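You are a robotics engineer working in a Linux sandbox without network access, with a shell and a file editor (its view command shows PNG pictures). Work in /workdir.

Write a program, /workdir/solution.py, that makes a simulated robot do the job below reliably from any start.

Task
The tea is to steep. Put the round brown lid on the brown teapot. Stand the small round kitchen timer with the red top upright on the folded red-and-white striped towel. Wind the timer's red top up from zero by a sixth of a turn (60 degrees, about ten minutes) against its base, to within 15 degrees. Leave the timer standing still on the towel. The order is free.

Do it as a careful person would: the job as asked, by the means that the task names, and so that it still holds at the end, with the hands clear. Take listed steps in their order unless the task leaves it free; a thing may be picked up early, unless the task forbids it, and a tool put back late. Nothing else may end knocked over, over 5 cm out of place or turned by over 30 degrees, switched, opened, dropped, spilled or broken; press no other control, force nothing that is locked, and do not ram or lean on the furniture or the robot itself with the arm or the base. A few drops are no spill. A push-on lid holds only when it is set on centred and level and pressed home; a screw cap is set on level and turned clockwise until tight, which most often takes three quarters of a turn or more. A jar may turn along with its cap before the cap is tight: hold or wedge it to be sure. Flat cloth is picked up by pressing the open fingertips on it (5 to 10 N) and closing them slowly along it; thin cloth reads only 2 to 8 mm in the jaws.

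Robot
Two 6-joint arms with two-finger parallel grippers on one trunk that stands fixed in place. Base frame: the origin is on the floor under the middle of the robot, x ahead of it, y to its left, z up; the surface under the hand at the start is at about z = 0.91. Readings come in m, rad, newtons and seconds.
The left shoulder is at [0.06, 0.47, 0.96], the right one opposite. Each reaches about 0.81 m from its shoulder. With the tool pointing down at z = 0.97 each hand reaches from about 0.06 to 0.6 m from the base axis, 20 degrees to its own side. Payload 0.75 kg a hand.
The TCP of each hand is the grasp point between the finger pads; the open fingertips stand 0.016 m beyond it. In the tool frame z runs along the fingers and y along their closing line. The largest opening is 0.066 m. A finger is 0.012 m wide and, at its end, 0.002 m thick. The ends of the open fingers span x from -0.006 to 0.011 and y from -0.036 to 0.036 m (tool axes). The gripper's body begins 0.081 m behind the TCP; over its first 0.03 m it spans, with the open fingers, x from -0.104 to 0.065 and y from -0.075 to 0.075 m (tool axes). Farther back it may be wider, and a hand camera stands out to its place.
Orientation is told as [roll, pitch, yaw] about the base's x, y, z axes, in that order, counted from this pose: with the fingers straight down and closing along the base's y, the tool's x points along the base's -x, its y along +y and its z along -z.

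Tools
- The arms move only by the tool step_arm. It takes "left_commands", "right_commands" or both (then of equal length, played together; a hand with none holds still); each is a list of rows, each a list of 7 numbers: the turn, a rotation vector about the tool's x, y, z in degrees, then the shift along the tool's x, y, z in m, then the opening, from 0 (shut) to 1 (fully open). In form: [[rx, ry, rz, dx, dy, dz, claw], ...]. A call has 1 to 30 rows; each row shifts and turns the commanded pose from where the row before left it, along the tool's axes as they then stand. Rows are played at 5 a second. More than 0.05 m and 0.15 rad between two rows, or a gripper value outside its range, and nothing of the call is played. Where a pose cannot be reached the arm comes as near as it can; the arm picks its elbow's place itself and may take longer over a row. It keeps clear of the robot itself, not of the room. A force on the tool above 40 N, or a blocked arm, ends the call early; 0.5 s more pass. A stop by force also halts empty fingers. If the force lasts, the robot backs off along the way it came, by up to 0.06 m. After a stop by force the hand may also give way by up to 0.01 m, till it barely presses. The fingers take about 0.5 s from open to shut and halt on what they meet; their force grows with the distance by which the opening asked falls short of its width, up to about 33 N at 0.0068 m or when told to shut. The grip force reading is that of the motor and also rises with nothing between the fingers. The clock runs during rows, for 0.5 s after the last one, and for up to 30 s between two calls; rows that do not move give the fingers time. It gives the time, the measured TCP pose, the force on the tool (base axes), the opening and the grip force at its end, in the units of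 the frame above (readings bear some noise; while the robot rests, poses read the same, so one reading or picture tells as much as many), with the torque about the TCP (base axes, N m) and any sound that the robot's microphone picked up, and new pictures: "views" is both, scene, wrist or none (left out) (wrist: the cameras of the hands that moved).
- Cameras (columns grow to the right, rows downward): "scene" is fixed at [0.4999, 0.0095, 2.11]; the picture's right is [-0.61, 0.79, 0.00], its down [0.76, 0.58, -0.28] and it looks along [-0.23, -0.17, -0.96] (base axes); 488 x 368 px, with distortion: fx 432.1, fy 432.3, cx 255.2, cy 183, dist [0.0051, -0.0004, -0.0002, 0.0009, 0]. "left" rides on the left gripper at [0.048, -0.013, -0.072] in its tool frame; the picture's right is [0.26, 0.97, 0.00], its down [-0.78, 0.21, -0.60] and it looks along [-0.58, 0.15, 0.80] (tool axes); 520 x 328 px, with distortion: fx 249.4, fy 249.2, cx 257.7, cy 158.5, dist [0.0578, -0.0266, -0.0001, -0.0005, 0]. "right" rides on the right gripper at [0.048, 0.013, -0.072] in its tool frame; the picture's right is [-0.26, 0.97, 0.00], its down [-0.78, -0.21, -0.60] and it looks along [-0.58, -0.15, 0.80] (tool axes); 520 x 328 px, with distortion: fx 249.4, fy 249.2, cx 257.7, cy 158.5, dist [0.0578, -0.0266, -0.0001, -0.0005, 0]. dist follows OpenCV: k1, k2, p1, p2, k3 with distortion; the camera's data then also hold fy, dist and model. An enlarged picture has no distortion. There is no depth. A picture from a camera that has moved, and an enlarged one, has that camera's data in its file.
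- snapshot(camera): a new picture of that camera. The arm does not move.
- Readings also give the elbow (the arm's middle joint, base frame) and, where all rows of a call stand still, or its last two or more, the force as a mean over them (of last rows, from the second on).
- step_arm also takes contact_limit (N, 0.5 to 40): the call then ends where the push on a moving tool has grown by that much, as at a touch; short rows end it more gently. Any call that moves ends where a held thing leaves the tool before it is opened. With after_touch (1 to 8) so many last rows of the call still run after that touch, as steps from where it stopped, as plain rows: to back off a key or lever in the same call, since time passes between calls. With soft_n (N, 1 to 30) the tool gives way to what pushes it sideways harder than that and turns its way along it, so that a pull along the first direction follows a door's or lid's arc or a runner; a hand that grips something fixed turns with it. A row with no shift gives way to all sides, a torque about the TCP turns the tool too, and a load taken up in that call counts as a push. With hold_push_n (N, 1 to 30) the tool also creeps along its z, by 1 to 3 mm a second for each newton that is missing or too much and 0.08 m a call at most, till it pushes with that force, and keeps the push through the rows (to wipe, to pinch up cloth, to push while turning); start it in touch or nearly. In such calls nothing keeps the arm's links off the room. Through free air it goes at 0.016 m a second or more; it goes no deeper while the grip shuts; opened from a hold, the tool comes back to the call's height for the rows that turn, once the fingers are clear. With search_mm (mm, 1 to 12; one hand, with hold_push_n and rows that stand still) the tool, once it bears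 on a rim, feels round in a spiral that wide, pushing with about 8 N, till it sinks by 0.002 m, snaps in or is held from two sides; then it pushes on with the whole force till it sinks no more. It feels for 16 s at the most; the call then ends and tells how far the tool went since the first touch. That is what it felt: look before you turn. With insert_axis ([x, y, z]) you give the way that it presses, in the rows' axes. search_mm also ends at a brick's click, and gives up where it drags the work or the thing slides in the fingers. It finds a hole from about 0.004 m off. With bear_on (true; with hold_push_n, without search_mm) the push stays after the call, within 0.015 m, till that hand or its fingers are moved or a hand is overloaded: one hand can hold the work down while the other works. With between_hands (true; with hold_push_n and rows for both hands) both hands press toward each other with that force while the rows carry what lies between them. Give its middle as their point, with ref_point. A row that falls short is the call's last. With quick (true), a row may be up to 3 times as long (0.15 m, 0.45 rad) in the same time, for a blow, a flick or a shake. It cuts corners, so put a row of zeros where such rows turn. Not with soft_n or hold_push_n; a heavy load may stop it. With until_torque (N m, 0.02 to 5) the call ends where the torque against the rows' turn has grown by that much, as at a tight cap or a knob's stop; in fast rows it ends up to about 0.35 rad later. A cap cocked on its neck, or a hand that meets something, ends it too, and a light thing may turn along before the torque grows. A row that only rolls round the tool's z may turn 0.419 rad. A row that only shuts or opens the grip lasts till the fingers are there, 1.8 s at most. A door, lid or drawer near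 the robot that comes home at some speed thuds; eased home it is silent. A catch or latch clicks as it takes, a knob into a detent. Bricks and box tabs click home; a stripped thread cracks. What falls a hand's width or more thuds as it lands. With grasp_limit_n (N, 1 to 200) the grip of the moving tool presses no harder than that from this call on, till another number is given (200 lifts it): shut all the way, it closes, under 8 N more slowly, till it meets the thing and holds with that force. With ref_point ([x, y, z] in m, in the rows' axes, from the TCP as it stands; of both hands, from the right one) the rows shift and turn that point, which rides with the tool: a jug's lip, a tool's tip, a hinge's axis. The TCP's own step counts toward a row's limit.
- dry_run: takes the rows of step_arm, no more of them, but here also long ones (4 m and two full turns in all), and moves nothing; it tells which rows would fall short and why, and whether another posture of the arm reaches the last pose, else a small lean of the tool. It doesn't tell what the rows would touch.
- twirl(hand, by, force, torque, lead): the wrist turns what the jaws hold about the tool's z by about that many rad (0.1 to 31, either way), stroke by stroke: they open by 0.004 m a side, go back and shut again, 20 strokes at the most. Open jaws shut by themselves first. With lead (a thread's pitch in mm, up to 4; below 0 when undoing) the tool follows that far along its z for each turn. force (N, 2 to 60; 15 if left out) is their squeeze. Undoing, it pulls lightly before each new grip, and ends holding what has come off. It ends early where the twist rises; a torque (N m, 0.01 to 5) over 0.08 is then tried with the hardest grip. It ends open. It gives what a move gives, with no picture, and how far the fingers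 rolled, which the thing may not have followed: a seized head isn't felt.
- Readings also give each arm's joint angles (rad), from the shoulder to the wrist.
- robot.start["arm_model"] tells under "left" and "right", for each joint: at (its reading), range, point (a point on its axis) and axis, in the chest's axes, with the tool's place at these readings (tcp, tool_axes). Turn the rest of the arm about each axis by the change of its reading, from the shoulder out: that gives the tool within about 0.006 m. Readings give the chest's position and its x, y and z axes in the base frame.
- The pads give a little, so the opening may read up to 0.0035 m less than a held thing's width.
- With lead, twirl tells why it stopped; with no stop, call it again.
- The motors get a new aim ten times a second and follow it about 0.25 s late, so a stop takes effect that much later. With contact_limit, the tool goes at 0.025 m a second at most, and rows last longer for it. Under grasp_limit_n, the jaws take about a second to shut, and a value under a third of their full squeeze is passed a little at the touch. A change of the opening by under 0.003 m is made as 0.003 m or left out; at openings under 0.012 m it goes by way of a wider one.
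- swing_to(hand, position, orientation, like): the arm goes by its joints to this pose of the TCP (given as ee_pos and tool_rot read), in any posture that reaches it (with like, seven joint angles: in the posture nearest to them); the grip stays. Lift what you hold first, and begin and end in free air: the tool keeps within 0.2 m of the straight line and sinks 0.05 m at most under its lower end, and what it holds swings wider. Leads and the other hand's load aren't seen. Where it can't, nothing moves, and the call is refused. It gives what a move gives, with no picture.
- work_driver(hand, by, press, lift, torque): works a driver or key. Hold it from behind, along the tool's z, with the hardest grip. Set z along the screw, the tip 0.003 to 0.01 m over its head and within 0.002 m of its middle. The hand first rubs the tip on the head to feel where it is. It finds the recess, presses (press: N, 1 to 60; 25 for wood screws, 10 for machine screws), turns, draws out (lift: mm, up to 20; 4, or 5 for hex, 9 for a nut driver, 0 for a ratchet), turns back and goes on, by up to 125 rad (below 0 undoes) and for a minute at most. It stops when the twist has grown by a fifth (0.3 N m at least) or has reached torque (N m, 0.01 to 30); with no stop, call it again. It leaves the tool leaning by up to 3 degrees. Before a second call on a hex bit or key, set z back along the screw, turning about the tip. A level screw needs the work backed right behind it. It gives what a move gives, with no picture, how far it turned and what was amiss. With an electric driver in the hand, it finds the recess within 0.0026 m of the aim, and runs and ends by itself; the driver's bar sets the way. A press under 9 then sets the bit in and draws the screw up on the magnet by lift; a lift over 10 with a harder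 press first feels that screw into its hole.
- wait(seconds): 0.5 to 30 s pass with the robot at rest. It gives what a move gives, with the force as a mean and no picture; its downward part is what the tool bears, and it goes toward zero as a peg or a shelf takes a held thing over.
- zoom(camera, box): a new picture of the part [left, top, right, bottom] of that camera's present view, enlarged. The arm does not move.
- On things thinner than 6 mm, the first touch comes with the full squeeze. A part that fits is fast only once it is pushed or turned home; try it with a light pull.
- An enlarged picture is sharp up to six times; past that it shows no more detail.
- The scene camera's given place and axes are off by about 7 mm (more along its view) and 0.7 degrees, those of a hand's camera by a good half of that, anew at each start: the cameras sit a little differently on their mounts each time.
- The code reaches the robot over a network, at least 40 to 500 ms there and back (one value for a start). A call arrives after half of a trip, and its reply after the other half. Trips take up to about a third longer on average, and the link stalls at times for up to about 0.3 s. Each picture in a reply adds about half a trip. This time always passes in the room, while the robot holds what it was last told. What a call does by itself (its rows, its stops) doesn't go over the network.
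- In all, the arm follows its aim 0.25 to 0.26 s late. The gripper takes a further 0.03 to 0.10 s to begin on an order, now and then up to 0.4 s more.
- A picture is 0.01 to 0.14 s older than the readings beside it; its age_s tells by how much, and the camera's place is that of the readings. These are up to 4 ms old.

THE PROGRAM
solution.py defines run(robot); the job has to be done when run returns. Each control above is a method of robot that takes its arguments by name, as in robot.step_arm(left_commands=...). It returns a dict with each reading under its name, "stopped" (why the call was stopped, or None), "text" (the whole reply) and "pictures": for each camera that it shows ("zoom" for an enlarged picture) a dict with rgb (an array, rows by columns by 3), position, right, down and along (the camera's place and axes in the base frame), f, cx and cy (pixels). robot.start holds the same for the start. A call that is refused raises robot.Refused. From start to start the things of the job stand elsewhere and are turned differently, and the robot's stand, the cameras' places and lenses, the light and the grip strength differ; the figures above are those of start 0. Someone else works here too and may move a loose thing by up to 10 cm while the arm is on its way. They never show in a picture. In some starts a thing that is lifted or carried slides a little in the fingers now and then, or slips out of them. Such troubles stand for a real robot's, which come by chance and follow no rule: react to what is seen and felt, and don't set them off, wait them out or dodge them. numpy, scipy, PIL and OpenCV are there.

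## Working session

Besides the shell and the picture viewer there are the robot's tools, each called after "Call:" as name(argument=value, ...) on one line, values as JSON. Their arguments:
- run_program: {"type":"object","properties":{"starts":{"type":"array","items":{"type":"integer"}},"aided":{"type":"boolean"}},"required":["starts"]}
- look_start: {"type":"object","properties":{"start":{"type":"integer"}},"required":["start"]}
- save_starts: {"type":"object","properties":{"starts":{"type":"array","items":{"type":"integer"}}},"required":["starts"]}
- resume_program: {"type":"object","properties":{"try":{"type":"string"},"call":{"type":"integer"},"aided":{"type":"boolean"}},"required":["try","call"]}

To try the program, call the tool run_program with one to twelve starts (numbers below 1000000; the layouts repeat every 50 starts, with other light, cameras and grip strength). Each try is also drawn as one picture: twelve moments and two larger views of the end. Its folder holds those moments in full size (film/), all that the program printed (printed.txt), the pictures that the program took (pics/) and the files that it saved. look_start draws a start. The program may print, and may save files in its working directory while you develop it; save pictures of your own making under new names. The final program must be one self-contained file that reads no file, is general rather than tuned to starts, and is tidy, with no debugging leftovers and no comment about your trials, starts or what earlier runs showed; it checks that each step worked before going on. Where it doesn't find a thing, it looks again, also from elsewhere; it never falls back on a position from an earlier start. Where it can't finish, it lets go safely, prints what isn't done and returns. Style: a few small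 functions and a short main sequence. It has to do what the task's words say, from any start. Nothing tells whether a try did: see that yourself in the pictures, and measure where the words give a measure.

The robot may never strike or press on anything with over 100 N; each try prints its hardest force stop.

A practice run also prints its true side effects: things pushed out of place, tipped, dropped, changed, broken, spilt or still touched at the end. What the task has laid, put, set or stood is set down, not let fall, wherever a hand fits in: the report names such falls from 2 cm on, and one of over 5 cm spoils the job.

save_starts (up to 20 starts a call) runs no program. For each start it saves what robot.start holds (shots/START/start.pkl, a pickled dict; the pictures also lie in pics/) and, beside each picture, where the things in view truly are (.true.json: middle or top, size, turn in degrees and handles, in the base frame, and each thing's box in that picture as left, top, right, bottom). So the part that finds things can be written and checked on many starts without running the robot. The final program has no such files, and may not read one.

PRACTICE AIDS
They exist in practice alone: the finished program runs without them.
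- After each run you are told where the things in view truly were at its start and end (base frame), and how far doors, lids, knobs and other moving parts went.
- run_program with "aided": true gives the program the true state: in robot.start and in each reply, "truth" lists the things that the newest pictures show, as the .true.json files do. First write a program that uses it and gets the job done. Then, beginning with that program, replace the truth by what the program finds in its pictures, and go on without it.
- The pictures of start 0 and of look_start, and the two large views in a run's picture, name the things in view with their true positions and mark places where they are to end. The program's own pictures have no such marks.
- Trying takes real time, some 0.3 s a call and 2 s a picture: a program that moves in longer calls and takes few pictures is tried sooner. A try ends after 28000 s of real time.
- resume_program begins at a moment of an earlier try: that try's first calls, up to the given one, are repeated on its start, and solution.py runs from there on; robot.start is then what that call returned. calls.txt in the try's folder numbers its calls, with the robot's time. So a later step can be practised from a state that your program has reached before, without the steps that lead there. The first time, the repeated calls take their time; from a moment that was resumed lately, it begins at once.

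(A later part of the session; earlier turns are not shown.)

Call:
run_program(starts=[100,101,102,103,104,105,106,107,108,109,110,111], aided=true)

```text
start 100: the program ran to its end; ended at 178 s after 114 calls; force stops 0; side effects: none; picture: runs/025_start100/film.png
truly, at the start (base frame, m): teapot lid middle [0.399, -0.433, 0.93], turned 143.0 degrees; teapot middle [0.62, -0.344, 0.969], turned 90.0 degrees; kitchen timer middle [0.271, 0.122, 0.927], turned 90.0 degrees; folded tea towel middle [0.41, -0.179, 0.918], turned -141.0 degrees; dial middle [0.271, 0.122, 0.958], turned to 0.0 degrees (shut 0.0, open 355.0); mug middle [0.4, 0.431, 0.965], turned -90.0 degrees; kitchen scale tare button middle [0.529, 0.6, 0.929], slid to -0.0 (shut 0.0, open 0.002); kitchen scale middle [0.615, 0.655, 0.919], turned -90.0 degrees
truly, at the end (base frame, m): teapot lid middle [0.621, -0.34, 1.039], turned 148.0 degrees; teapot middle [0.62, -0.344, 0.969], turned 90.0 degrees; kitchen timer middle [0.403, -0.183, 0.944], turned 65.0 degrees; folded tea towel middle [0.41, -0.179, 0.918], turned -141.0 degrees; dial middle [0.403, -0.183, 0.974], turned to 61.8 degrees (shut 0.0, open 355.0); mug middle [0.4, 0.431, 0.965], turned -90.0 degrees
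truly, parts that move: dial turns from 0 (shut) to 355 (open) degrees: 0 at the start, 0 to 68 on the way, 61.8 at the end; kitchen scale tare button slides from 0 (shut) to 2 (open) mm: -0 at the start, -0 to -0 on the way, -0 at the end; spray bottle trigger turns from 0 (shut) to 20 (open) degrees: -0 at the start, -0 to -0 on the way, -0 at the end; kettle switch turns from 0 (shut) to 14 (open) degrees: 0 at the start, 0 to 0 on the way, 0 at the end; kettle lid turns from 0 (shut) to 82 (open) degrees: -0 at the start, -0 to -0 on the way, -0 at the end

start 101: the program ran to its end; ended at 130 s after 91 calls; force stops 0; side effects: none; picture: runs/025_start101/film.png
truly, at the start (base frame, m): teapot lid middle [0.356, -0.236, 0.93], turned 14.0 degrees; teapot middle [0.62, -0.194, 0.969], turned 90.0 degrees; kitchen timer middle [0.29, 0.045, 0.927], turned -104.0 degrees; folded tea towel middle [0.46, 0.01, 0.918], turned -90.0 degrees; dial middle [0.29, 0.045, 0.958], turned to 0.0 degrees (shut 0.0, open 355.0); mug middle [0.4, 0.581, 0.965], turned -90.0 degrees; measuring jug middle [0.575, 0.285, 0.982], turned -130.0 degrees; kitchen scale tare button middle [0.529, 0.75, 0.929], slid to -0.0 (shut 0.0, open 0.002)
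truly, at the end (base frame, m): teapot lid middle [0.62, -0.189, 1.039], turned -1.0 degrees; teapot middle [0.62, -0.194, 0.969], turned 90.0 degrees; kitchen timer middle [0.459, 0.016, 0.944], turned -93.0 degrees; folded tea towel middle [0.46, 0.01, 0.918], turned -90.0 degrees; dial middle [0.459, 0.016, 0.974], turned to 60.6 degrees (shut 0.0, open 355.0); measuring jug middle [0.575, 0.285, 0.982], turned -130.0 degrees
truly, parts that move: dial turns from 0 (shut) to 355 (open) degrees: 0 at the start, 0 to 65.8 on the way, 60.6 at the end; kitchen scale tare button slides from 0 (shut) to 2 (open) mm: -0 at the start, -0 to -0 on the way, -0 at the end; wide unit top drawer slides from 0 (shut) to 420 (open) mm: 0 at the start, 0 to 0 on the way, 0 at the end; kettle switch turns from 0 (shut) to 14 (open) degrees: 0 at the start, 0 to 0 on the way, 0 at the end

start 102: the program ran to its end; ended at 131 s after 98 calls; force stops 0; side effects: none; picture: runs/025_start102/film.png
truly, at the start (base frame, m): teapot lid middle [0.36, -0.214, 0.93], turned -57.0 degrees; teapot middle [0.62, -0.194, 0.969], turned 90.0 degrees; kitchen timer middle [0.403, 0.25, 0.927], turned -177.0 degrees; folded tea towel middle [0.341, 0.035, 0.918], turned 122.0 degrees; dial middle [0.403, 0.25, 0.958], turned to 0.0 degrees (shut 0.0, open 355.0); measuring jug middle [0.575, 0.285, 0.982], turned -130.0 degrees
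truly, at the end (base frame, m): teapot lid middle [0.621, -0.188, 1.039], turned -69.0 degrees; teapot middle [0.62, -0.193, 0.969], turned 90.0 degrees; kitchen timer middle [0.339, 0.038, 0.944], turned 155.0 degrees; folded tea towel middle [0.341, 0.035, 0.918], turned 122.0 degrees; dial middle [0.339, 0.038, 0.974], turned to 56.6 degrees (shut 0.0, open 355.0); mug middle [0.4, 0.581, 0.965], turned -90.0 degrees; measuring jug middle [0.575, 0.285, 0.982], turned -130.0 degrees
truly, parts that move: dial turns from 0 (shut) to 355 (open) degrees: 0 at the start, 0 to 64.2 on the way, 56.6 at the end; kettle switch turns from 0 (shut) to 14 (open) degrees: 0 at the start, 0 to 0 on the way, 0 at the end; kettle lid turns from 0 (shut) to 82 (open) degrees: -0 at the start, -0 to -0 on the way, -0 at the end

start 103: the program ran to its end; ended at 141 s after 97 calls; force stops 0; side effects: none; picture: runs/025_start103/film.png
truly, at the start (base frame, m): teapot lid middle [0.397, -0.11, 0.93], turned -63.0 degrees; teapot middle [0.62, -0.16, 0.969], turned -109.0 degrees; kitchen timer middle [0.413, 0.343, 0.927], turned -75.0 degrees; folded tea towel middle [0.441, 0.101, 0.918], turned -83.0 degrees; dial middle [0.413, 0.343, 0.958], turned to 0.0 degrees (shut 0.0, open 355.0); measuring jug middle [0.575, 0.335, 0.982], turned -130.0 degrees
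truly, at the end (base frame, m): teapot lid middle [0.616, -0.162, 1.039], turned -84.0 degrees; teapot middle [0.62, -0.16, 0.969], turned -109.0 degrees; kitchen timer middle [0.435, 0.102, 0.944], turned -98.0 degrees; folded tea towel middle [0.441, 0.101, 0.918], turned -83.0 degrees; dial middle [0.435, 0.102, 0.974], turned to 63.5 degrees (shut 0.0, open 355.0); mug middle [0.4, 0.631, 0.965], turned -90.0 degrees; measuring jug middle [0.575, 0.335, 0.982], turned -130.0 degrees
truly, parts that move: dial turns from 0 (shut) to 355 (open) degrees: 0 at the start, 0 to 67 on the way, 63.5 at the end; wide unit top drawer slides from 0 (shut) to 420 (open) mm: 0 at the start, 0 to 0 on the way, 0 at the end; kettle switch turns from 0 (shut) to 14 (open) degrees: 0 at the start, 0 to 0 on the way, 0 at the end; kettle lid turns from 0 (shut) to 82 (open) degrees: -0 at the start, -0 to -0 on the way, -0 at the end

start 104: the program ran to its end; ended at 136 s after 99 calls; force stops 0; side effects: none; picture: runs/025_start104/film.png
truly, at the start (base frame, m): teapot lid middle [0.35, -0.222, 0.93], turned -136.0 degrees; teapot middle [0.62, -0.144, 0.969], turned 90.0 degrees; kitchen timer middle [0.396, 0.323, 0.927], turned -174.0 degrees; folded tea towel middle [0.411, 0.024, 0.918], turned -71.0 degrees; dial middle [0.396, 0.323, 0.958], turned to 0.0 degrees (shut 0.0, open 355.0); measuring jug middle [0.575, 0.335, 0.982], turned -130.0 degrees; cereal bowl middle [0.69, 0.16, 0.944], turned -90.0 degrees
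truly, at the end (base frame, m): teapot lid middle [0.619, -0.139, 1.039], turned -156.0 degrees; teapot middle [0.62, -0.144, 0.969], turned 90.0 degrees; kitchen timer middle [0.408, 0.03, 0.944], turned 159.0 degrees; folded tea towel middle [0.411, 0.024, 0.918], turned -71.0 degrees; dial middle [0.408, 0.03, 0.974], turned to 61.7 degrees (shut 0.0, open 355.0); measuring jug middle [0.575, 0.335, 0.982], turned -130.0 degrees
truly, parts that move: dial turns from 0 (shut) to 355 (open) degrees: 0 at the start, 0 to 65.8 on the way, 61.7 at the end; kettle switch turns from 0 (shut) to 14 (open) degrees: 0 at the start, 0 to 0 on the way, 0 at the end; kettle lid turns from 0 (shut) to 82 (open) degrees: -0 at the start, -0 to -0 on the way, -0 at the end

start 105: the program ran to its end; ended at 124 s after 89 calls; force stops 0; side effects: none; picture: runs/025_start105/film.png
truly, at the start (base frame, m): teapot lid middle [0.384, -0.305, 0.93], turned 81.0 degrees; teapot middle [0.62, -0.194, 0.969], turned 90.0 degrees; kitchen timer middle [0.308, 0.247, 0.927], turned -81.0 degrees; folded tea towel middle [0.363, -0.005, 0.918], turned -110.0 degrees; dial middle [0.308, 0.247, 0.958], turned to 0.0 degrees (shut 0.0, open 355.0); measuring jug middle [0.575, 0.285, 0.982], turned -130.0 degrees
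truly, at the end (base frame, m): teapot lid middle [0.619, -0.188, 1.039], turned 76.0 degrees; teapot middle [0.62, -0.194, 0.969], turned 90.0 degrees; kitchen timer middle [0.362, -0.003, 0.944], turned -98.0 degrees; folded tea towel middle [0.363, -0.005, 0.918], turned -110.0 degrees; dial middle [0.362, -0.003, 0.974], turned to 62.0 degrees (shut 0.0, open 355.0); measuring jug middle [0.575, 0.285, 0.982], turned -130.0 degrees
truly, parts that move: dial turns from 0 (shut) to 355 (open) degrees: 0 at the start, 0 to 68 on the way, 62 at the end; kettle switch turns from 0 (shut) to 14 (open) degrees: 0 at the start, 0 to 0 on the way, 0 at the end; wide unit top drawer slides from 0 (shut) to 420 (open) mm: 0 at the start, 0 to 0 on the way, 0 at the end

start 106: the program ran to its end; ended at 123 s after 90 calls; force stops 0; side effects: none; picture: runs/025_start106/film.png
truly, at the start (base frame, m): teapot lid middle [0.455, -0.229, 0.93], turned 80.0 degrees; teapot middle [0.62, -0.094, 0.969], turned 90.0 degrees; kitchen timer middle [0.391, 0.311, 0.927], turned -68.0 degrees; folded tea towel middle [0.376, 0.042, 0.918], turned -164.0 degrees; dial middle [0.391, 0.311, 0.958], turned to 0.0 degrees (shut 0.0, open 355.0); measuring jug middle [0.575, 0.385, 0.982], turned -130.0 degrees
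truly, at the end (base frame, m): teapot lid middle [0.618, -0.091, 1.039], turned 69.0 degrees; teapot middle [0.62, -0.094, 0.969], turned 90.0 degrees; kitchen timer middle [0.375, 0.046, 0.944], turned -96.0 degrees; folded tea towel middle [0.376, 0.042, 0.918], turned -164.0 degrees; dial middle [0.375, 0.046, 0.974], turned to 61.9 degrees (shut 0.0, open 355.0); mug middle [0.4, 0.681, 0.965], turned -90.0 degrees; measuring jug middle [0.575, 0.385, 0.982], turned -130.0 degrees
truly, parts that move: dial turns from 0 (shut) to 355 (open) degrees: 0 at the start, 0 to 66.5 on the way, 61.9 at the end; kettle switch turns from 0 (shut) to 14 (open) degrees: 0 at the start, 0 to 0 on the way, 0 at the end

start 107: the program ran to its end; ended at 125 s after 97 calls; force stops 0; side effects: none; picture: runs/025_start107/film.png
truly, at the start (base frame, m): teapot lid middle [0.492, -0.267, 0.93], turned 84.0 degrees; teapot middle [0.67, -0.294, 0.969], turned 90.0 degrees; kitchen timer middle [0.408, 0.094, 0.927], turned -11.0 degrees; folded tea towel middle [0.468, -0.093, 0.918], turned -81.0 degrees; dial middle [0.408, 0.094, 0.958], turned to 0.0 degrees (shut 0.0, open 355.0); measuring jug middle [0.625, 0.185, 0.982], turned -130.0 degrees
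truly, at the end (base frame, m): teapot lid middle [0.669, -0.29, 1.039], turned 68.0 degrees; teapot middle [0.67, -0.294, 0.969], turned 90.0 degrees; kitchen timer middle [0.461, -0.098, 0.944], turned -31.0 degrees; folded tea towel middle [0.468, -0.093, 0.918], turned -81.0 degrees; dial middle [0.461, -0.098, 0.974], turned to 60.9 degrees (shut 0.0, open 355.0); mug middle [0.45, 0.481, 0.965], turned -90.0 degrees
truly, parts that move: dial turns from 0 (shut) to 355 (open) degrees: 0 at the start, 0 to 67 on the way, 60.9 at the end; wide unit top drawer slides from 0 (shut) to 420 (open) mm: 0 at the start, 0 to 0 on the way, 0 at the end; kettle switch turns from 0 (shut) to 14 (open) degrees: 0 at the start, 0 to 0 on the way, 0 at the end

start 108: the program ran to its end; ended at 206 s after 145 calls; force stops 0; side effects: none; picture: runs/025_start108/film.png
truly, at the start (base frame, m): teapot lid middle [0.46, -0.29, 0.93], turned 13.0 degrees; teapot middle [0.636, -0.194, 0.969], turned 95.0 degrees; kitchen timer middle [0.259, 0.345, 0.927], turned 91.0 degrees; folded tea towel middle [0.414, 0.055, 0.918], turned -116.0 degrees; dial middle [0.259, 0.345, 0.958], turned to 0.0 degrees (shut 0.0, open 355.0); measuring jug middle [0.575, 0.335, 0.982], turned -130.0 degrees
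truly, at the end (base frame, m): teapot lid middle [0.634, -0.189, 1.039], turned -4.0 degrees; teapot middle [0.636, -0.194, 0.969], turned 95.0 degrees; kitchen timer middle [0.415, 0.053, 0.944], turned 77.0 degrees; folded tea towel middle [0.414, 0.055, 0.918], turned -116.0 degrees; dial middle [0.415, 0.053, 0.974], turned to 54.1 degrees (shut 0.0, open 355.0); mug middle [0.4, 0.631, 0.965], turned -90.0 degrees; measuring jug middle [0.575, 0.335, 0.982], turned -130.0 degrees
truly, parts that move: dial turns from 0 (shut) to 355 (open) degrees: 0 at the start, 0 to 68.3 on the way, 54.1 at the end; kettle switch turns from 0 (shut) to 14 (open) degrees: 0 at the start, 0 to 0 on the way, 0 at the end; wide unit top drawer slides from 0 (shut) to 420 (open) mm: 0 at the start, 0 to 0 on the way, 0 at the end

start 109: the program ran to its end; ended at 131 s after 103 calls; force stops 0; side effects: none; picture: runs/025_start109/film.png
truly, at the start (base frame, m): teapot lid middle [0.48, -0.284, 0.93], turned -19.0 degrees; teapot middle [0.67, -0.194, 0.969], turned 90.0 degrees; kitchen timer middle [0.409, 0.215, 0.927], turned -174.0 degrees; folded tea towel middle [0.378, -0.003, 0.918], turned -132.0 degrees; dial middle [0.409, 0.215, 0.958], turned to 0.0 degrees (shut 0.0, open 355.0); measuring jug middle [0.625, 0.285, 0.982], turned -130.0 degrees
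truly, at the end (base frame, m): teapot lid middle [0.669, -0.19, 1.039], turned -37.0 degrees; teapot middle [0.67, -0.194, 0.969], turned 90.0 degrees; kitchen timer middle [0.375, -0.002, 0.944], turned 164.0 degrees; folded tea towel middle [0.378, -0.003, 0.918], turned -132.0 degrees; dial middle [0.375, -0.002, 0.974], turned to 62.6 degrees (shut 0.0, open 355.0); mug middle [0.45, 0.581, 0.965], turned -90.0 degrees
truly, parts that move: dial turns from 0 (shut) to 355 (open) degrees: 0 at the start, 0 to 68.3 on the way, 62.6 at the end; wide unit top drawer slides from 0 (shut) to 420 (open) mm: 0 at the start, 0 to 0 on the way, 0 at the end; kettle switch turns from 0 (shut) to 14 (open) degrees: 0 at the start, 0 to 0 on the way, 0 at the end

start 110: the program ran to its end; ended at 144 s after 96 calls; force stops 0; side effects: none; picture: runs/025_start110/film.png
truly, at the start (base frame, m): teapot lid middle [0.515, -0.217, 0.93], turned -9.0 degrees; teapot middle [0.696, -0.105, 0.969], turned -89.0 degrees; kitchen timer middle [0.349, 0.198, 0.927], turned -174.0 degrees; folded tea towel middle [0.502, 0.007, 0.918], turned -9.0 degrees; dial middle [0.349, 0.198, 0.958], turned to 0.0 degrees (shut 0.0, open 355.0)
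truly, at the end (base frame, m): teapot lid middle [0.693, -0.109, 1.039], turned -40.0 degrees; teapot middle [0.696, -0.106, 0.969], turned -88.0 degrees; kitchen timer middle [0.5, 0.011, 0.944], turned -178.0 degrees; folded tea towel middle [0.502, 0.007, 0.918], turned -9.0 degrees; dial middle [0.5, 0.011, 0.974], turned to 62.7 degrees (shut 0.0, open 355.0); mug middle [0.5, 0.631, 0.965], turned -90.0 degrees
truly, parts that move: dial turns from 0 (shut) to 355 (open) degrees: 0 at the start, 0 to 68.3 on the way, 62.7 at the end; wide unit top drawer slides from 0 (shut) to 420 (open) mm: 0 at the start, 0 to 0 on the way, 0 at the end; spray bottle trigger turns from 0 (shut) to 20 (open) degrees: -0 at the start, -0 to -0 on the way, -0 at the end

start 111: the program ran to its end; ended at 156 s after 94 calls; force stops 0; side effects: none; picture: runs/025_start111/film.png
truly, at the start (base frame, m): teapot lid middle [0.422, -0.356, 0.93], turned 66.0 degrees; teapot middle [0.634, -0.131, 0.969], turned 83.0 degrees; kitchen timer middle [0.344, 0.258, 0.927], turned 168.0 degrees; folded tea towel middle [0.329, -0.034, 0.918], turned 145.0 degrees; dial middle [0.344, 0.258, 0.958], turned to 0.0 degrees (shut 0.0, open 355.0); measuring jug middle [0.575, 0.285, 0.982], turned -130.0 degrees
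truly, at the end (base frame, m): teapot lid middle [0.634, -0.128, 1.039], turned 66.0 degrees; teapot middle [0.634, -0.131, 0.969], turned 83.0 degrees; kitchen timer middle [0.329, -0.034, 0.944], turned 141.0 degrees; folded tea towel middle [0.329, -0.034, 0.918], turned 145.0 degrees; dial middle [0.329, -0.034, 0.974], turned to 58.8 degrees (shut 0.0, open 355.0); mug middle [0.4, 0.581, 0.965], turned -90.0 degrees; measuring jug middle [0.575, 0.285, 0.982], turned -130.0 degrees
truly, parts that move: dial turns from 0 (shut) to 355 (open) degrees: 0 at the start, 0 to 64 on the way, 58.8 at the end; spray bottle trigger turns from 0 (shut) to 20 (open) degrees: -0 at the start, -0 to -0 on the way, -0 at the end; kettle switch turns from 0 (shut) to 14 (open) degrees: 0 at the start, 0 to 0 on the way, 0 at the end; kettle lid turns from 0 (shut) to 82 (open) degrees: -0 at the start, -0 to -0 on the way, -0 at the end
```

```bash
cd /workdir && ls && grep -E "FAILED|STOPPED" runs/025*/out.txt; wc -l dev/main.py; cat dev/main.py | head -400
```

```text
dev
pics
runs
shots
solution.py
start0
runs/025_start100/out.txt: 47  70.3 FAILED the timer is not in the fingers
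runs/025_start103/out.txt:  7  11.6 FAILED the lid is not where it was
runs/025_start104/out.txt: 44  60.9 FAILED the timer is not where it was
runs/025_start108/out.txt:  7  10.7 FAILED the lid is not where it was
runs/025_start108/out.txt: 91 129.0 STOPPED step_arm stopped in row 3 (left hand): the held thing left the tool; the commanded pose is now the measured one
runs/025_start108/out.txt: 91 129.0 FAILED stopped in row 3 (left hand): the held thing left the tool; the commanded pose is now the measured one
runs/025_start109/out.txt: 14  20.3 FAILED the lid is not where it was
runs/025_start110/out.txt:  7  11.4 FAILED the lid is not where it was
748 dev/main.py
"""Put the lid on the teapot, wind the timer by a sixth of a turn and stand it on the towel.

The scene camera finds the things and checks the results; the hands' cameras measure them from near by.
Lengths are in metres and angles in radians."""
from collections import namedtuple
from contextlib import suppress
from functools import partial
from itertools import product

import cv2
import numpy as np
from numpy.linalg import inv, norm
from scipy import ndimage
from scipy.optimize import least_squares
from scipy.spatial.transform import Rotation

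COUNTER = 0.91
TOWEL_TOP, LID_SEAT = COUNTER + 0.017, COUNTER + 0.109
UP, LEVEL = np.array([0.0, 0.0, 1.0]), np.array([1.0, 1.0, 0.0])
RUN_DOWN = 2 * np.pi / 3600  # how far the timer runs in a second
WIND = np.radians(65)  # a little over a sixth of a turn, as the timer runs while it is carried
BACKLASH = np.radians(2.5)  # what the wrist and the pads lose of a turn

# A round thing, measured from its foot: the colour, radius and height of the disc that it shows
# from above, its clearest edge with that edge's rings of (radius, height), the height and width
# at which it is gripped, the level at which it is carried, and how near its goal's height it must sit.
Shape = namedtuple("Shape", "name colour radius height edge rings grip width level slack", defaults=[None] * 3)
TIMER = Shape("timer", "red", radius=0.031, height=0.053, edge="red",
              rings=[(0.0305, 0.049), (0.029, 0.055), (0.0278, 0.057), (0.0195, 0.061)],
              grip=0.047, width=0.061, level=TOWEL_TOP + 0.028, slack=0.009)
LID = Shape("lid", "brown", radius=0.043, height=0.008, edge="brown",
            rings=[(0.0364, 0.0), (0.043, 0.008), (0.041, 0.0103), (0.029, 0.0163), (0.011, 0.0195)],
            grip=0.035, width=0.019, level=LID_SEAT + 0.042, slack=0.004)
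POT = Shape("teapot", "brown", radius=0.07, height=0.06, edge="hole", rings=[(0.0384, 0.1155)], grip=0.1155)

# In the tool's frame: the back, tip and front edges of one open finger, the wrist, the middle
# between the pads, and three spots that the hand's camera sees well.
FINGER = np.array([[(14.6, 48.0, -15.0), (8.3, 35.4, 15.7)],
                   [(8.3, 33.0, 15.7), (-1.45, 33.0, 15.7)],
                   [(-1.45, 33.0, 15.7), (-12.2, 35.9, -15.0)]]) / 1000
WRIST, PADS = np.array([0, 0, -0.2]), np.array([0.003, 0, 0.007])
NEAR, MIDWAY, FAR = np.array([(-0.015, 0, 0.06), (-0.03, 0, 0.11), (-0.07, 0, 0.17)])


class Failed(Exception):
    """A step did not work."""


# ---------------------------------------------------------------- geometry

def frame(turn=(0, 0, 0), shift=(0, 0, 0)):
    """The 4 x 4 pose with this rotation vector and origin."""
    pose = np.eye(4)
    pose[:3, :3], pose[:3, 3] = cv2.Rodrigues(np.array(turn, float))[0], shift
    return pose


def twist(pose):
    """A pose's rotation vector and origin."""
    return np.r_[Rotation.from_matrix(pose[:3, :3]).as_rotvec(), pose[:3, 3]]


def apply(pose, points):
    return points @ pose[:3, :3].T + pose[:3, 3]


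def at_height(point, z):
    return np.r_[point[:2], z]


def ground_under(foot):
    return min(COUNTER, TOWEL_TOP, key=lambda z: abs(z - foot[2]))


def ring(radius, z, angles):
    return np.c_[radius * np.cos(angles), radius * np.sin(angles), np.full(len(angles), z)]


def tamed(errors):
    """Errors, in units of their spread, shrunk so that stray ones count for little."""
    return np.sign(errors) * np.sqrt(np.log1p(np.square(errors)))


# ---------------------------------------------------------------- seeing

def is_colour(colour, rgb):
    """Which pixels are red, brown, pale or dark."""
    r, g, b = np.moveaxis(rgb, -1, 0)
    if colour == "pale":
        return np.minimum(r, np.minimum(g, b)) > 115
    if colour == "dark":
        return np.maximum(r, np.maximum(g, b)) < 75
    low, high = {"red": (-0.2, 0.22), "brown": (0.3, 0.6)}[colour]
    return (r - b > 0.25 * r + 3) & (g - b > low * (r - b)) & (g - b < high * (r - b))


class View:
    """A white-balanced picture with its camera."""

    def __init__(self, picture, pose=None):
        rgb = cv2.GaussianBlur(picture["rgb"].astype(np.float32), (0, 0), 0.7)
        pale = rgb.min(2)
        self.rgb = rgb * 200 / np.median(rgb[pale >= np.percentile(pale, 70)], 0)
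        axes = Rotation.from_matrix(np.transpose([picture[name] for name in ("right", "down", "along")]))
        self.pose = frame(axes.as_rotvec(), picture["position"]) if pose is None else pose
        self.focal = np.array([picture["f"], picture.get("fy", picture["f"])])
        self.middle = np.array([picture["cx"], picture["cy"]])
        self.lens = picture.get("dist", (0, 0))[:2]

    def pixels(self, points, pose=np.eye(4)):
        """Where points of a thing at this pose show."""
        local = apply(inv(self.pose) @ pose, points)
        flat = local[..., :2] / np.maximum(local[..., 2:], 1e-3)
        square = np.minimum(np.sum(flat ** 2, -1, keepdims=True), 2.0)
        return flat * (1 + self.lens[0] * square + self.lens[1] * square ** 2) * self.focal + self.middle

    def colours(self, pixels):
        """The colours at these pixels; black outside the picture."""
        at = [pixels[..., 1], pixels[..., 0]]
        return np.stack([ndimage.map_coordinates(self.rgb[..., c], at, order=1) for c in range(3)], -1)

    def edges(self, kind, pixels, normals, reach):
        """The best edge of this kind along each outward normal, and whether there is one."""
        steps = np.arange(-reach - 2, reach + 2.1, 0.5)
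        rgb = self.colours(pixels[:, None] + steps[:, None] * normals[:, None])
        inside, outside = rgb[:, :-8], rgb[:, 8:]
        if kind == "hole":
            channel, fits = 0, is_colour("brown", outside) & (inside[..., 0] < 0.7 * outside[..., 0])
        else:
            channel, fits = 2, is_colour(kind, inside) & ~is_colour(kind, outside)
        rise = rgb[:, 5:-3, channel] - rgb[:, 3:-5, channel]
        fits &= (inside.max(-1) > 0) & (rise > 5)
        row, best = np.arange(len(pixels)), np.argmax((rise * fits)[:, 1:-1], 1) + 1
        before, peak, after = (rise[row, best + k] for k in (-1, 0, 1))
        fine = np.clip(0.5 * (before - after) / np.minimum(before - 2 * peak + after, -1e-6), -1, 1)
        return pixels + (steps[best + 4] + 0.5 * fine)[:, None] * normals, fits[row, best]


def round_outline(shape, view, pose):
    """The kind of a round thing's edge, points on its outline and their normals in the picture."""
    angles = np.linspace(0, 2 * np.pi, 240, endpoint=False)
    points = np.vstack([ring(radius, z, angles) for radius, z in shape.rings])
    normals = ring(1, 0, angles[::3])[:, :2]
    return shape.edge, points[np.argmax(view.pixels(points, pose) @ normals.T, 0)], normals


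def finger_outline(view, pose):
    """The same for the two open fingers."""
    edges = np.vstack([FINGER, FINGER[:, ::-1] * [1, -1, 1]])
    along = np.diff(view.pixels(edges, pose), axis=1)[:, 0]
    normals = along[:, ::-1] * [-1, 1] / norm(along, axis=1, keepdims=True)
    return "dark", np.vstack(np.linspace(edges[:, 0], edges[:, 1], 12)[1:-1]), np.tile(normals, (10, 1))


def fit(view, outline, pose, turn, shift, reach=16):
    """Move a pose, known to within turn and shift, till the outline lies on the picture's edges.

    Gives the share of the outline that was found, and the pose."""
    change, spread = np.zeros(6), np.repeat([turn, shift], 3)

    def moved(change):
        return pose @ frame(change[:3], change[3:])

    def miss(change):
        return found * np.sum((view.pixels(points, moved(change)) - edges) * normals, 1)

    for span in (reach, reach / 2, 4, 3, 2):
        kind, points, normals = outline(view, moved(change))
        edges, found = view.edges(kind, view.pixels(points, moved(change)), normals, span)
        change = least_squares(lambda change: np.r_[tamed(miss(change) / (span / 4)), change / spread],
                               change, x_scale=spread, max_nfev=8).x
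    return np.mean(found & (np.abs(miss(change)) < 1)), moved(change)


def from_above(view, z, cell):
    """The counter's reachable part as a grid of points at this height, and the colour seen at each."""
    x, y = np.meshgrid(np.arange(0.15, 0.87, cell), np.arange(-0.62, 0.62, cell), indexing="ij")
    points = np.stack([x, y, np.full_like(x, z)], -1)
    return points, view.colours(view.pixels(points))


def discs(view, shape, ground, cell=0.003):
    """The likeliest places for a round thing's foot: discs of its colour and size, whose middles may glare.

    On the towel's stripes only a full rim counts, elsewhere one with none of its colour around it."""
    points, rgb = from_above(view, ground + shape.height, cell)
    own = is_colour(shape.colour, rgb)
    size = int(1.5 * shape.radius / cell)
    radius = np.hypot(*np.mgrid[-size:size + 1, -size:size + 1]) * cell / shape.radius
    rim, around = (radius > 0.63) & (radius < 1), (radius > 1.1) & (radius < 1.45)
    score = cv2.filter2D(own - 1.0 * (~own & ~is_colour("dark", rgb)), -1, rim / rim.sum())
    score -= 0.68 if ground == TOWEL_TOP else cv2.filter2D(1.5 * own, -1, around / around.sum())
    for _ in range(3):
        best = np.unravel_index(np.argmax(score), score.shape)
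        if score[best] > 0.15:
            yield at_height(points[best], ground)
        score[norm(points - points[best], axis=-1) < 1.5 * shape.radius] = -1


def find_round(shape, view):
    """The foot of a round thing in a view from afar, or None."""
    fits = [fit(view, partial(round_outline, shape), frame(shift=foot), 0.005, 0.01, reach=8)
            for foot in discs(view, shape, COUNTER)]
    share, pose = max(fits, key=lambda found: found[0], default=(0, None))
    return at_height(pose[:3, 3], COUNTER) if share > 0.6 else None


def find_towel(view, cell=0.003):
    """The middle of the towel's top, the spot deepest within what the red stripes span. Or None."""
    points, rgb = from_above(view, TOWEL_TOP, cell)
    cloth = ndimage.binary_fill_holes(ndimage.binary_closing(is_colour("red", rgb), np.ones((9, 9))))
    depth = ndimage.distance_transform_edt(cloth, cell)
    return points[depth > depth.max() - 0.006].mean(0) if depth.max() > 0.045 else None


def find_timer(view):
    """The timer's foot on the counter or else on the towel. Or None."""
    foot, towel = find_round(TIMER, view), find_towel(view)
    if foot is not None or towel is None:
        return foot
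    return next((spot for spot in discs(view, TIMER, TOWEL_TOP) if norm(spot - towel) < 0.12), None)


def has_moved(colour, spot, before, after, load, cell=0.003):
    """Whether the thing at a spot has moved: its colour shows where all was pale, away from the hand's load."""
    def kinds(rgb):
        return 1 * is_colour(colour, rgb) - is_colour("pale", rgb)

    (points, old), (_, new) = (from_above(view, spot[2], cell) for view in (before, after))
    watched = (norm(points - spot, axis=-1) < 0.17) & \
        (norm(after.pixels(points) - after.pixels(load), axis=-1) > 0.065 * after.focal[0])
    return np.sum(kinds(new[watched]) - kinds(old[watched]) == 2) * cell ** 2 > 0.0008


def is_on_towel(view):
    """Whether the timer shows its whole top well within the towel."""
    towel = find_towel(view)
    return towel is not None and any(norm(foot - towel) < 0.045 for foot in discs(view, TIMER, TOWEL_TOP))


def is_covered(view, pot):
    """Whether the teapot shows brown where its dark mouth was."""
    angles = np.linspace(0, 2 * np.pi, 60)
    top, side = view.colours(view.pixels(pot + np.array([ring(0.022, 0.12, angles), ring(0.056, 0.1, angles)])))
    return is_colour("brown", top).mean() > 0.7 and np.median(top[:, 0]) > 0.75 * np.median(side[:, 0])


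def unrolled(view, pose, low, high, angles):
    """The colours round the timer's side between two heights, a column for each angle."""
    return view.colours(view.pixels(np.array([ring(0.0306, z, angles) for z in np.linspace(low, high, 12)]), pose))


def read_scale(view, pose):
    """The direction of the timer's red mark and the angle that its scale shows there; None where unseen."""
    x, y, _ = apply(inv(pose), view.pose[:3, 3])
    angles = np.arctan2(y, x) + np.radians(np.arange(-60, 60.1, 0.5))
    base = unrolled(view, pose, 0.026, 0.031, angles).mean(0)
    red = cv2.GaussianBlur((base[:, 0] - base[:, 1]) / (base[:, 0] + 20), (0, 0), 1.5).ravel()
    red -= ndimage.grey_opening(red, 17)  # the mark is narrower than the mirrored stripes of the towel
    if red.max() < 0.15:
        return None, None
    mark = angles[np.argmax(red)]
    band = unrolled(view, pose, 0.0425, 0.0465, angles)[..., 1]
    ink = band.min(0) < 0.72 * ndimage.maximum_filter1d(band.mean(0), 41)
    for (number,) in ndimage.find_objects(ndimage.label(ndimage.binary_closing(ink, np.ones(9)))[0]):
        past, width = mark - np.mean(angles[number]), np.degrees(np.ptp(angles[number]))
        if abs(past) < np.radians(32) and 3 < width < 22 and 8 < number.start < number.stop < len(angles) - 8:
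            return mark, past + (np.pi / 3 if width > 9.5 else 0)  # the wide "10" or the narrow "0"
    return mark, None


# ---------------------------------------------------------------- a hand

class Hand:
    """One arm with its gripper and camera. It learns its joints' offsets from the things it sees.

    A place for it is (x, y, z, lean, roll, yaw): the tool leans from straight down away from the
    shoulder, rolls about its own axis and yaws about the upright."""

    JOINTS = [0, 1, 3, 4, 5, 6]
    LIFTING = np.array([0, 1, 1, 0, 0, 0])
    # How far each joint trails its aim when it turns back (or up), and when it turns forth (or down),
    # and what the arm's weight adds to that for each metre of reach.
    LAGS = np.array([(-4, -6, -18, -3, -6, -3), (4, 10, 3, 3, 6, 3)]) / 1000
    SAGS = np.array([(0, -80, 0, 0, 0, 0), (0, -30, 0, 0, 0, 0)]) / 1000

    def __init__(self, robot, side):
        self.robot, self.side = robot, side
        model, chest = robot.start["arm_model"][side], np.array(robot.start["chest position"])
        self.zero, self.axes, pivots = (np.array(model[key])[self.JOINTS] for key in ("at", "axis", "point"))
        self.pivots, self.shoulder = pivots + chest, pivots[1] + chest
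        self.tool = frame(Rotation.from_matrix(np.transpose(model["tool_axes"])).as_rotvec(), model["tcp"] + chest)
        self.offsets, self.sightings = np.zeros(6), []
        self.visit = 0  # counts up wherever the things seen so far may have moved
        self.place, self.aim, self.lags, self.opening = None, None, self.LAGS, 1.0
        self.read(robot.start)
        self.mount = inv(self.pose) @ View(robot.start["pictures"][side]).pose

    def read(self, reply):
        self.reply = reply
        self.joints = np.array(reply[self.side + "_joint angles"])[self.JOINTS]
        self.gap = reply[self.side + "_finger_gap"]

    def forward(self, joints):
        """The tool's pose at these joint angles."""
        pose = np.eye(4)
        for angle, axis, pivot in zip(joints - self.zero, self.axes, self.pivots):
            link = frame(angle * axis)
            link[:3, 3] = pivot - link[:3, :3] @ pivot
            pose = pose @ link
        return pose @ self.tool

    @property
    def pose(self):
        """Where the tool truly is."""
        return self.forward(self.joints + self.offsets)

    @property
    def holding(self):
        return self.opening == 0 and self.gap > 0.008

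    def away(self, point):
        """How far a point lies from the shoulder, seen from above."""
        return norm((point - self.shoulder) * LEVEL)

    def pose_at(self, place):
        x, y, _ = place[:3] - self.shoulder
        lean, roll, yaw = place[3:]
        return frame((np.arctan2(y, x) + yaw) * UP, place[:3]) @ frame((0, np.pi - lean, 0)) @ frame(roll * UP)

    def place_for(self, point, at, lean, roll, yaw):
        """The place that has a point at `at` in the tool's frame."""
        place = np.r_[point, lean, roll, yaw]
        for _ in range(4):
            place[:3] = point - self.pose_at(place)[:3, :3] @ at
        return place

    def lean_for(self, point, at, least, roll=0.0, yaw=0.0):
        """How far the tool must lean for that place to be within reach; infinite where it never is.

        The arm is stretched to its full length only where the tool leans far already."""
        for lean in np.arange(min(least, 1.3), 1.3, 0.005):
            wrist = apply(self.pose_at(self.place_for(point, at, lean, roll, yaw)), WRIST)
            if norm(wrist - self.shoulder) < np.interp(lean, (0.8, 1.05), (0.574, 0.592)):
                return lean
        return np.inf

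    def solve(self, place, joints):
        """True joint angles near these for a place; unless it yaws, with the forearm unrolled."""
        goal, free = inv(self.pose_at(place)), np.array([1, 1, 1, place[5] != 0, 1, 1])
        joints = joints * free

        def miss(joints):
            return twist(goal @ self.forward(joints)) * [0.2, 0.2, 0.2, 1, 1, 1]

        for _ in range(4):
            now = miss(joints)
            slope = np.transpose([miss(joints + nudge) - now for nudge in 1e-4 * np.diag(free)]) / 1e-4
            joints = joints - np.linalg.solve(slope.T @ slope + 2e-5 * np.eye(6), slope.T @ now)
        return joints

    def play(self, aims, **options):
        """Send the arm's aim through these poses. Gives whether it got to the last one.

        In a stretched arm the joints' friction alone can read as a force that stops it."""
        rows = []
        for aim in aims:
            step = twist(inv(self.aim) @ aim)
            count = int(max(norm(step[:3]) / 0.145, norm(step[3:]) / 0.048)) + 1
            for left in range(count, 0, -1):
                step = twist(inv(self.aim) @ aim) / left
                self.aim = self.aim @ frame(step[:3], step[3:])
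                rows.append([*np.degrees(step[:3]).tolist(), *step[3:].tolist(), self.opening])
        for first in range(0, len(rows), 30):
            self.read(self.robot.step_arm(**{self.side + "_commands": rows[first:first + 30]}, **options))
            if self.reply["stopped"]:
                self.aim = self.forward(self.joints)
                if "force" in self.reply["stopped"] and norm(apply(self.pose, WRIST) - self.shoulder) > 0.54:
                    return False
                raise Failed(self.reply["stopped"])
        return True

    def aims(self, path, lags):
        """The aims that lead the joints through these true angles: each lies beyond them by its lag."""
        forth = np.diff([self.joints + self.offsets, *path], axis=0) >= 0
        return path - self.offsets + np.where(forth, lags[1], lags[0])

    def go(self, point, at, lean, roll=0.0, yaw=0.0, speed=0.15, lags=None):
        """Move in a straight line till a point lies at `at` in the tool's frame."""
        lean = self.lean_for(point, at, lean, roll, yaw)
        if lean == np.inf:
            raise Failed("out of reach")
        place, path = self.place_for(point, at, lean, roll, yaw), [self.joints + self.offsets]
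        change = place - self.place
        count = int(max(norm(change[:3]) * 5 / speed, norm(change[3:]) / 0.13)) + 1
        places, done = np.linspace(self.place, place, count + 1), 0
        for between in places[1:]:
            path.append(self.solve(between, path[-1]))
        self.lags = self.LAGS + self.SAGS * self.away(apply(self.pose_at(place), WRIST)) if lags is None else lags
        for _ in range(6):
```

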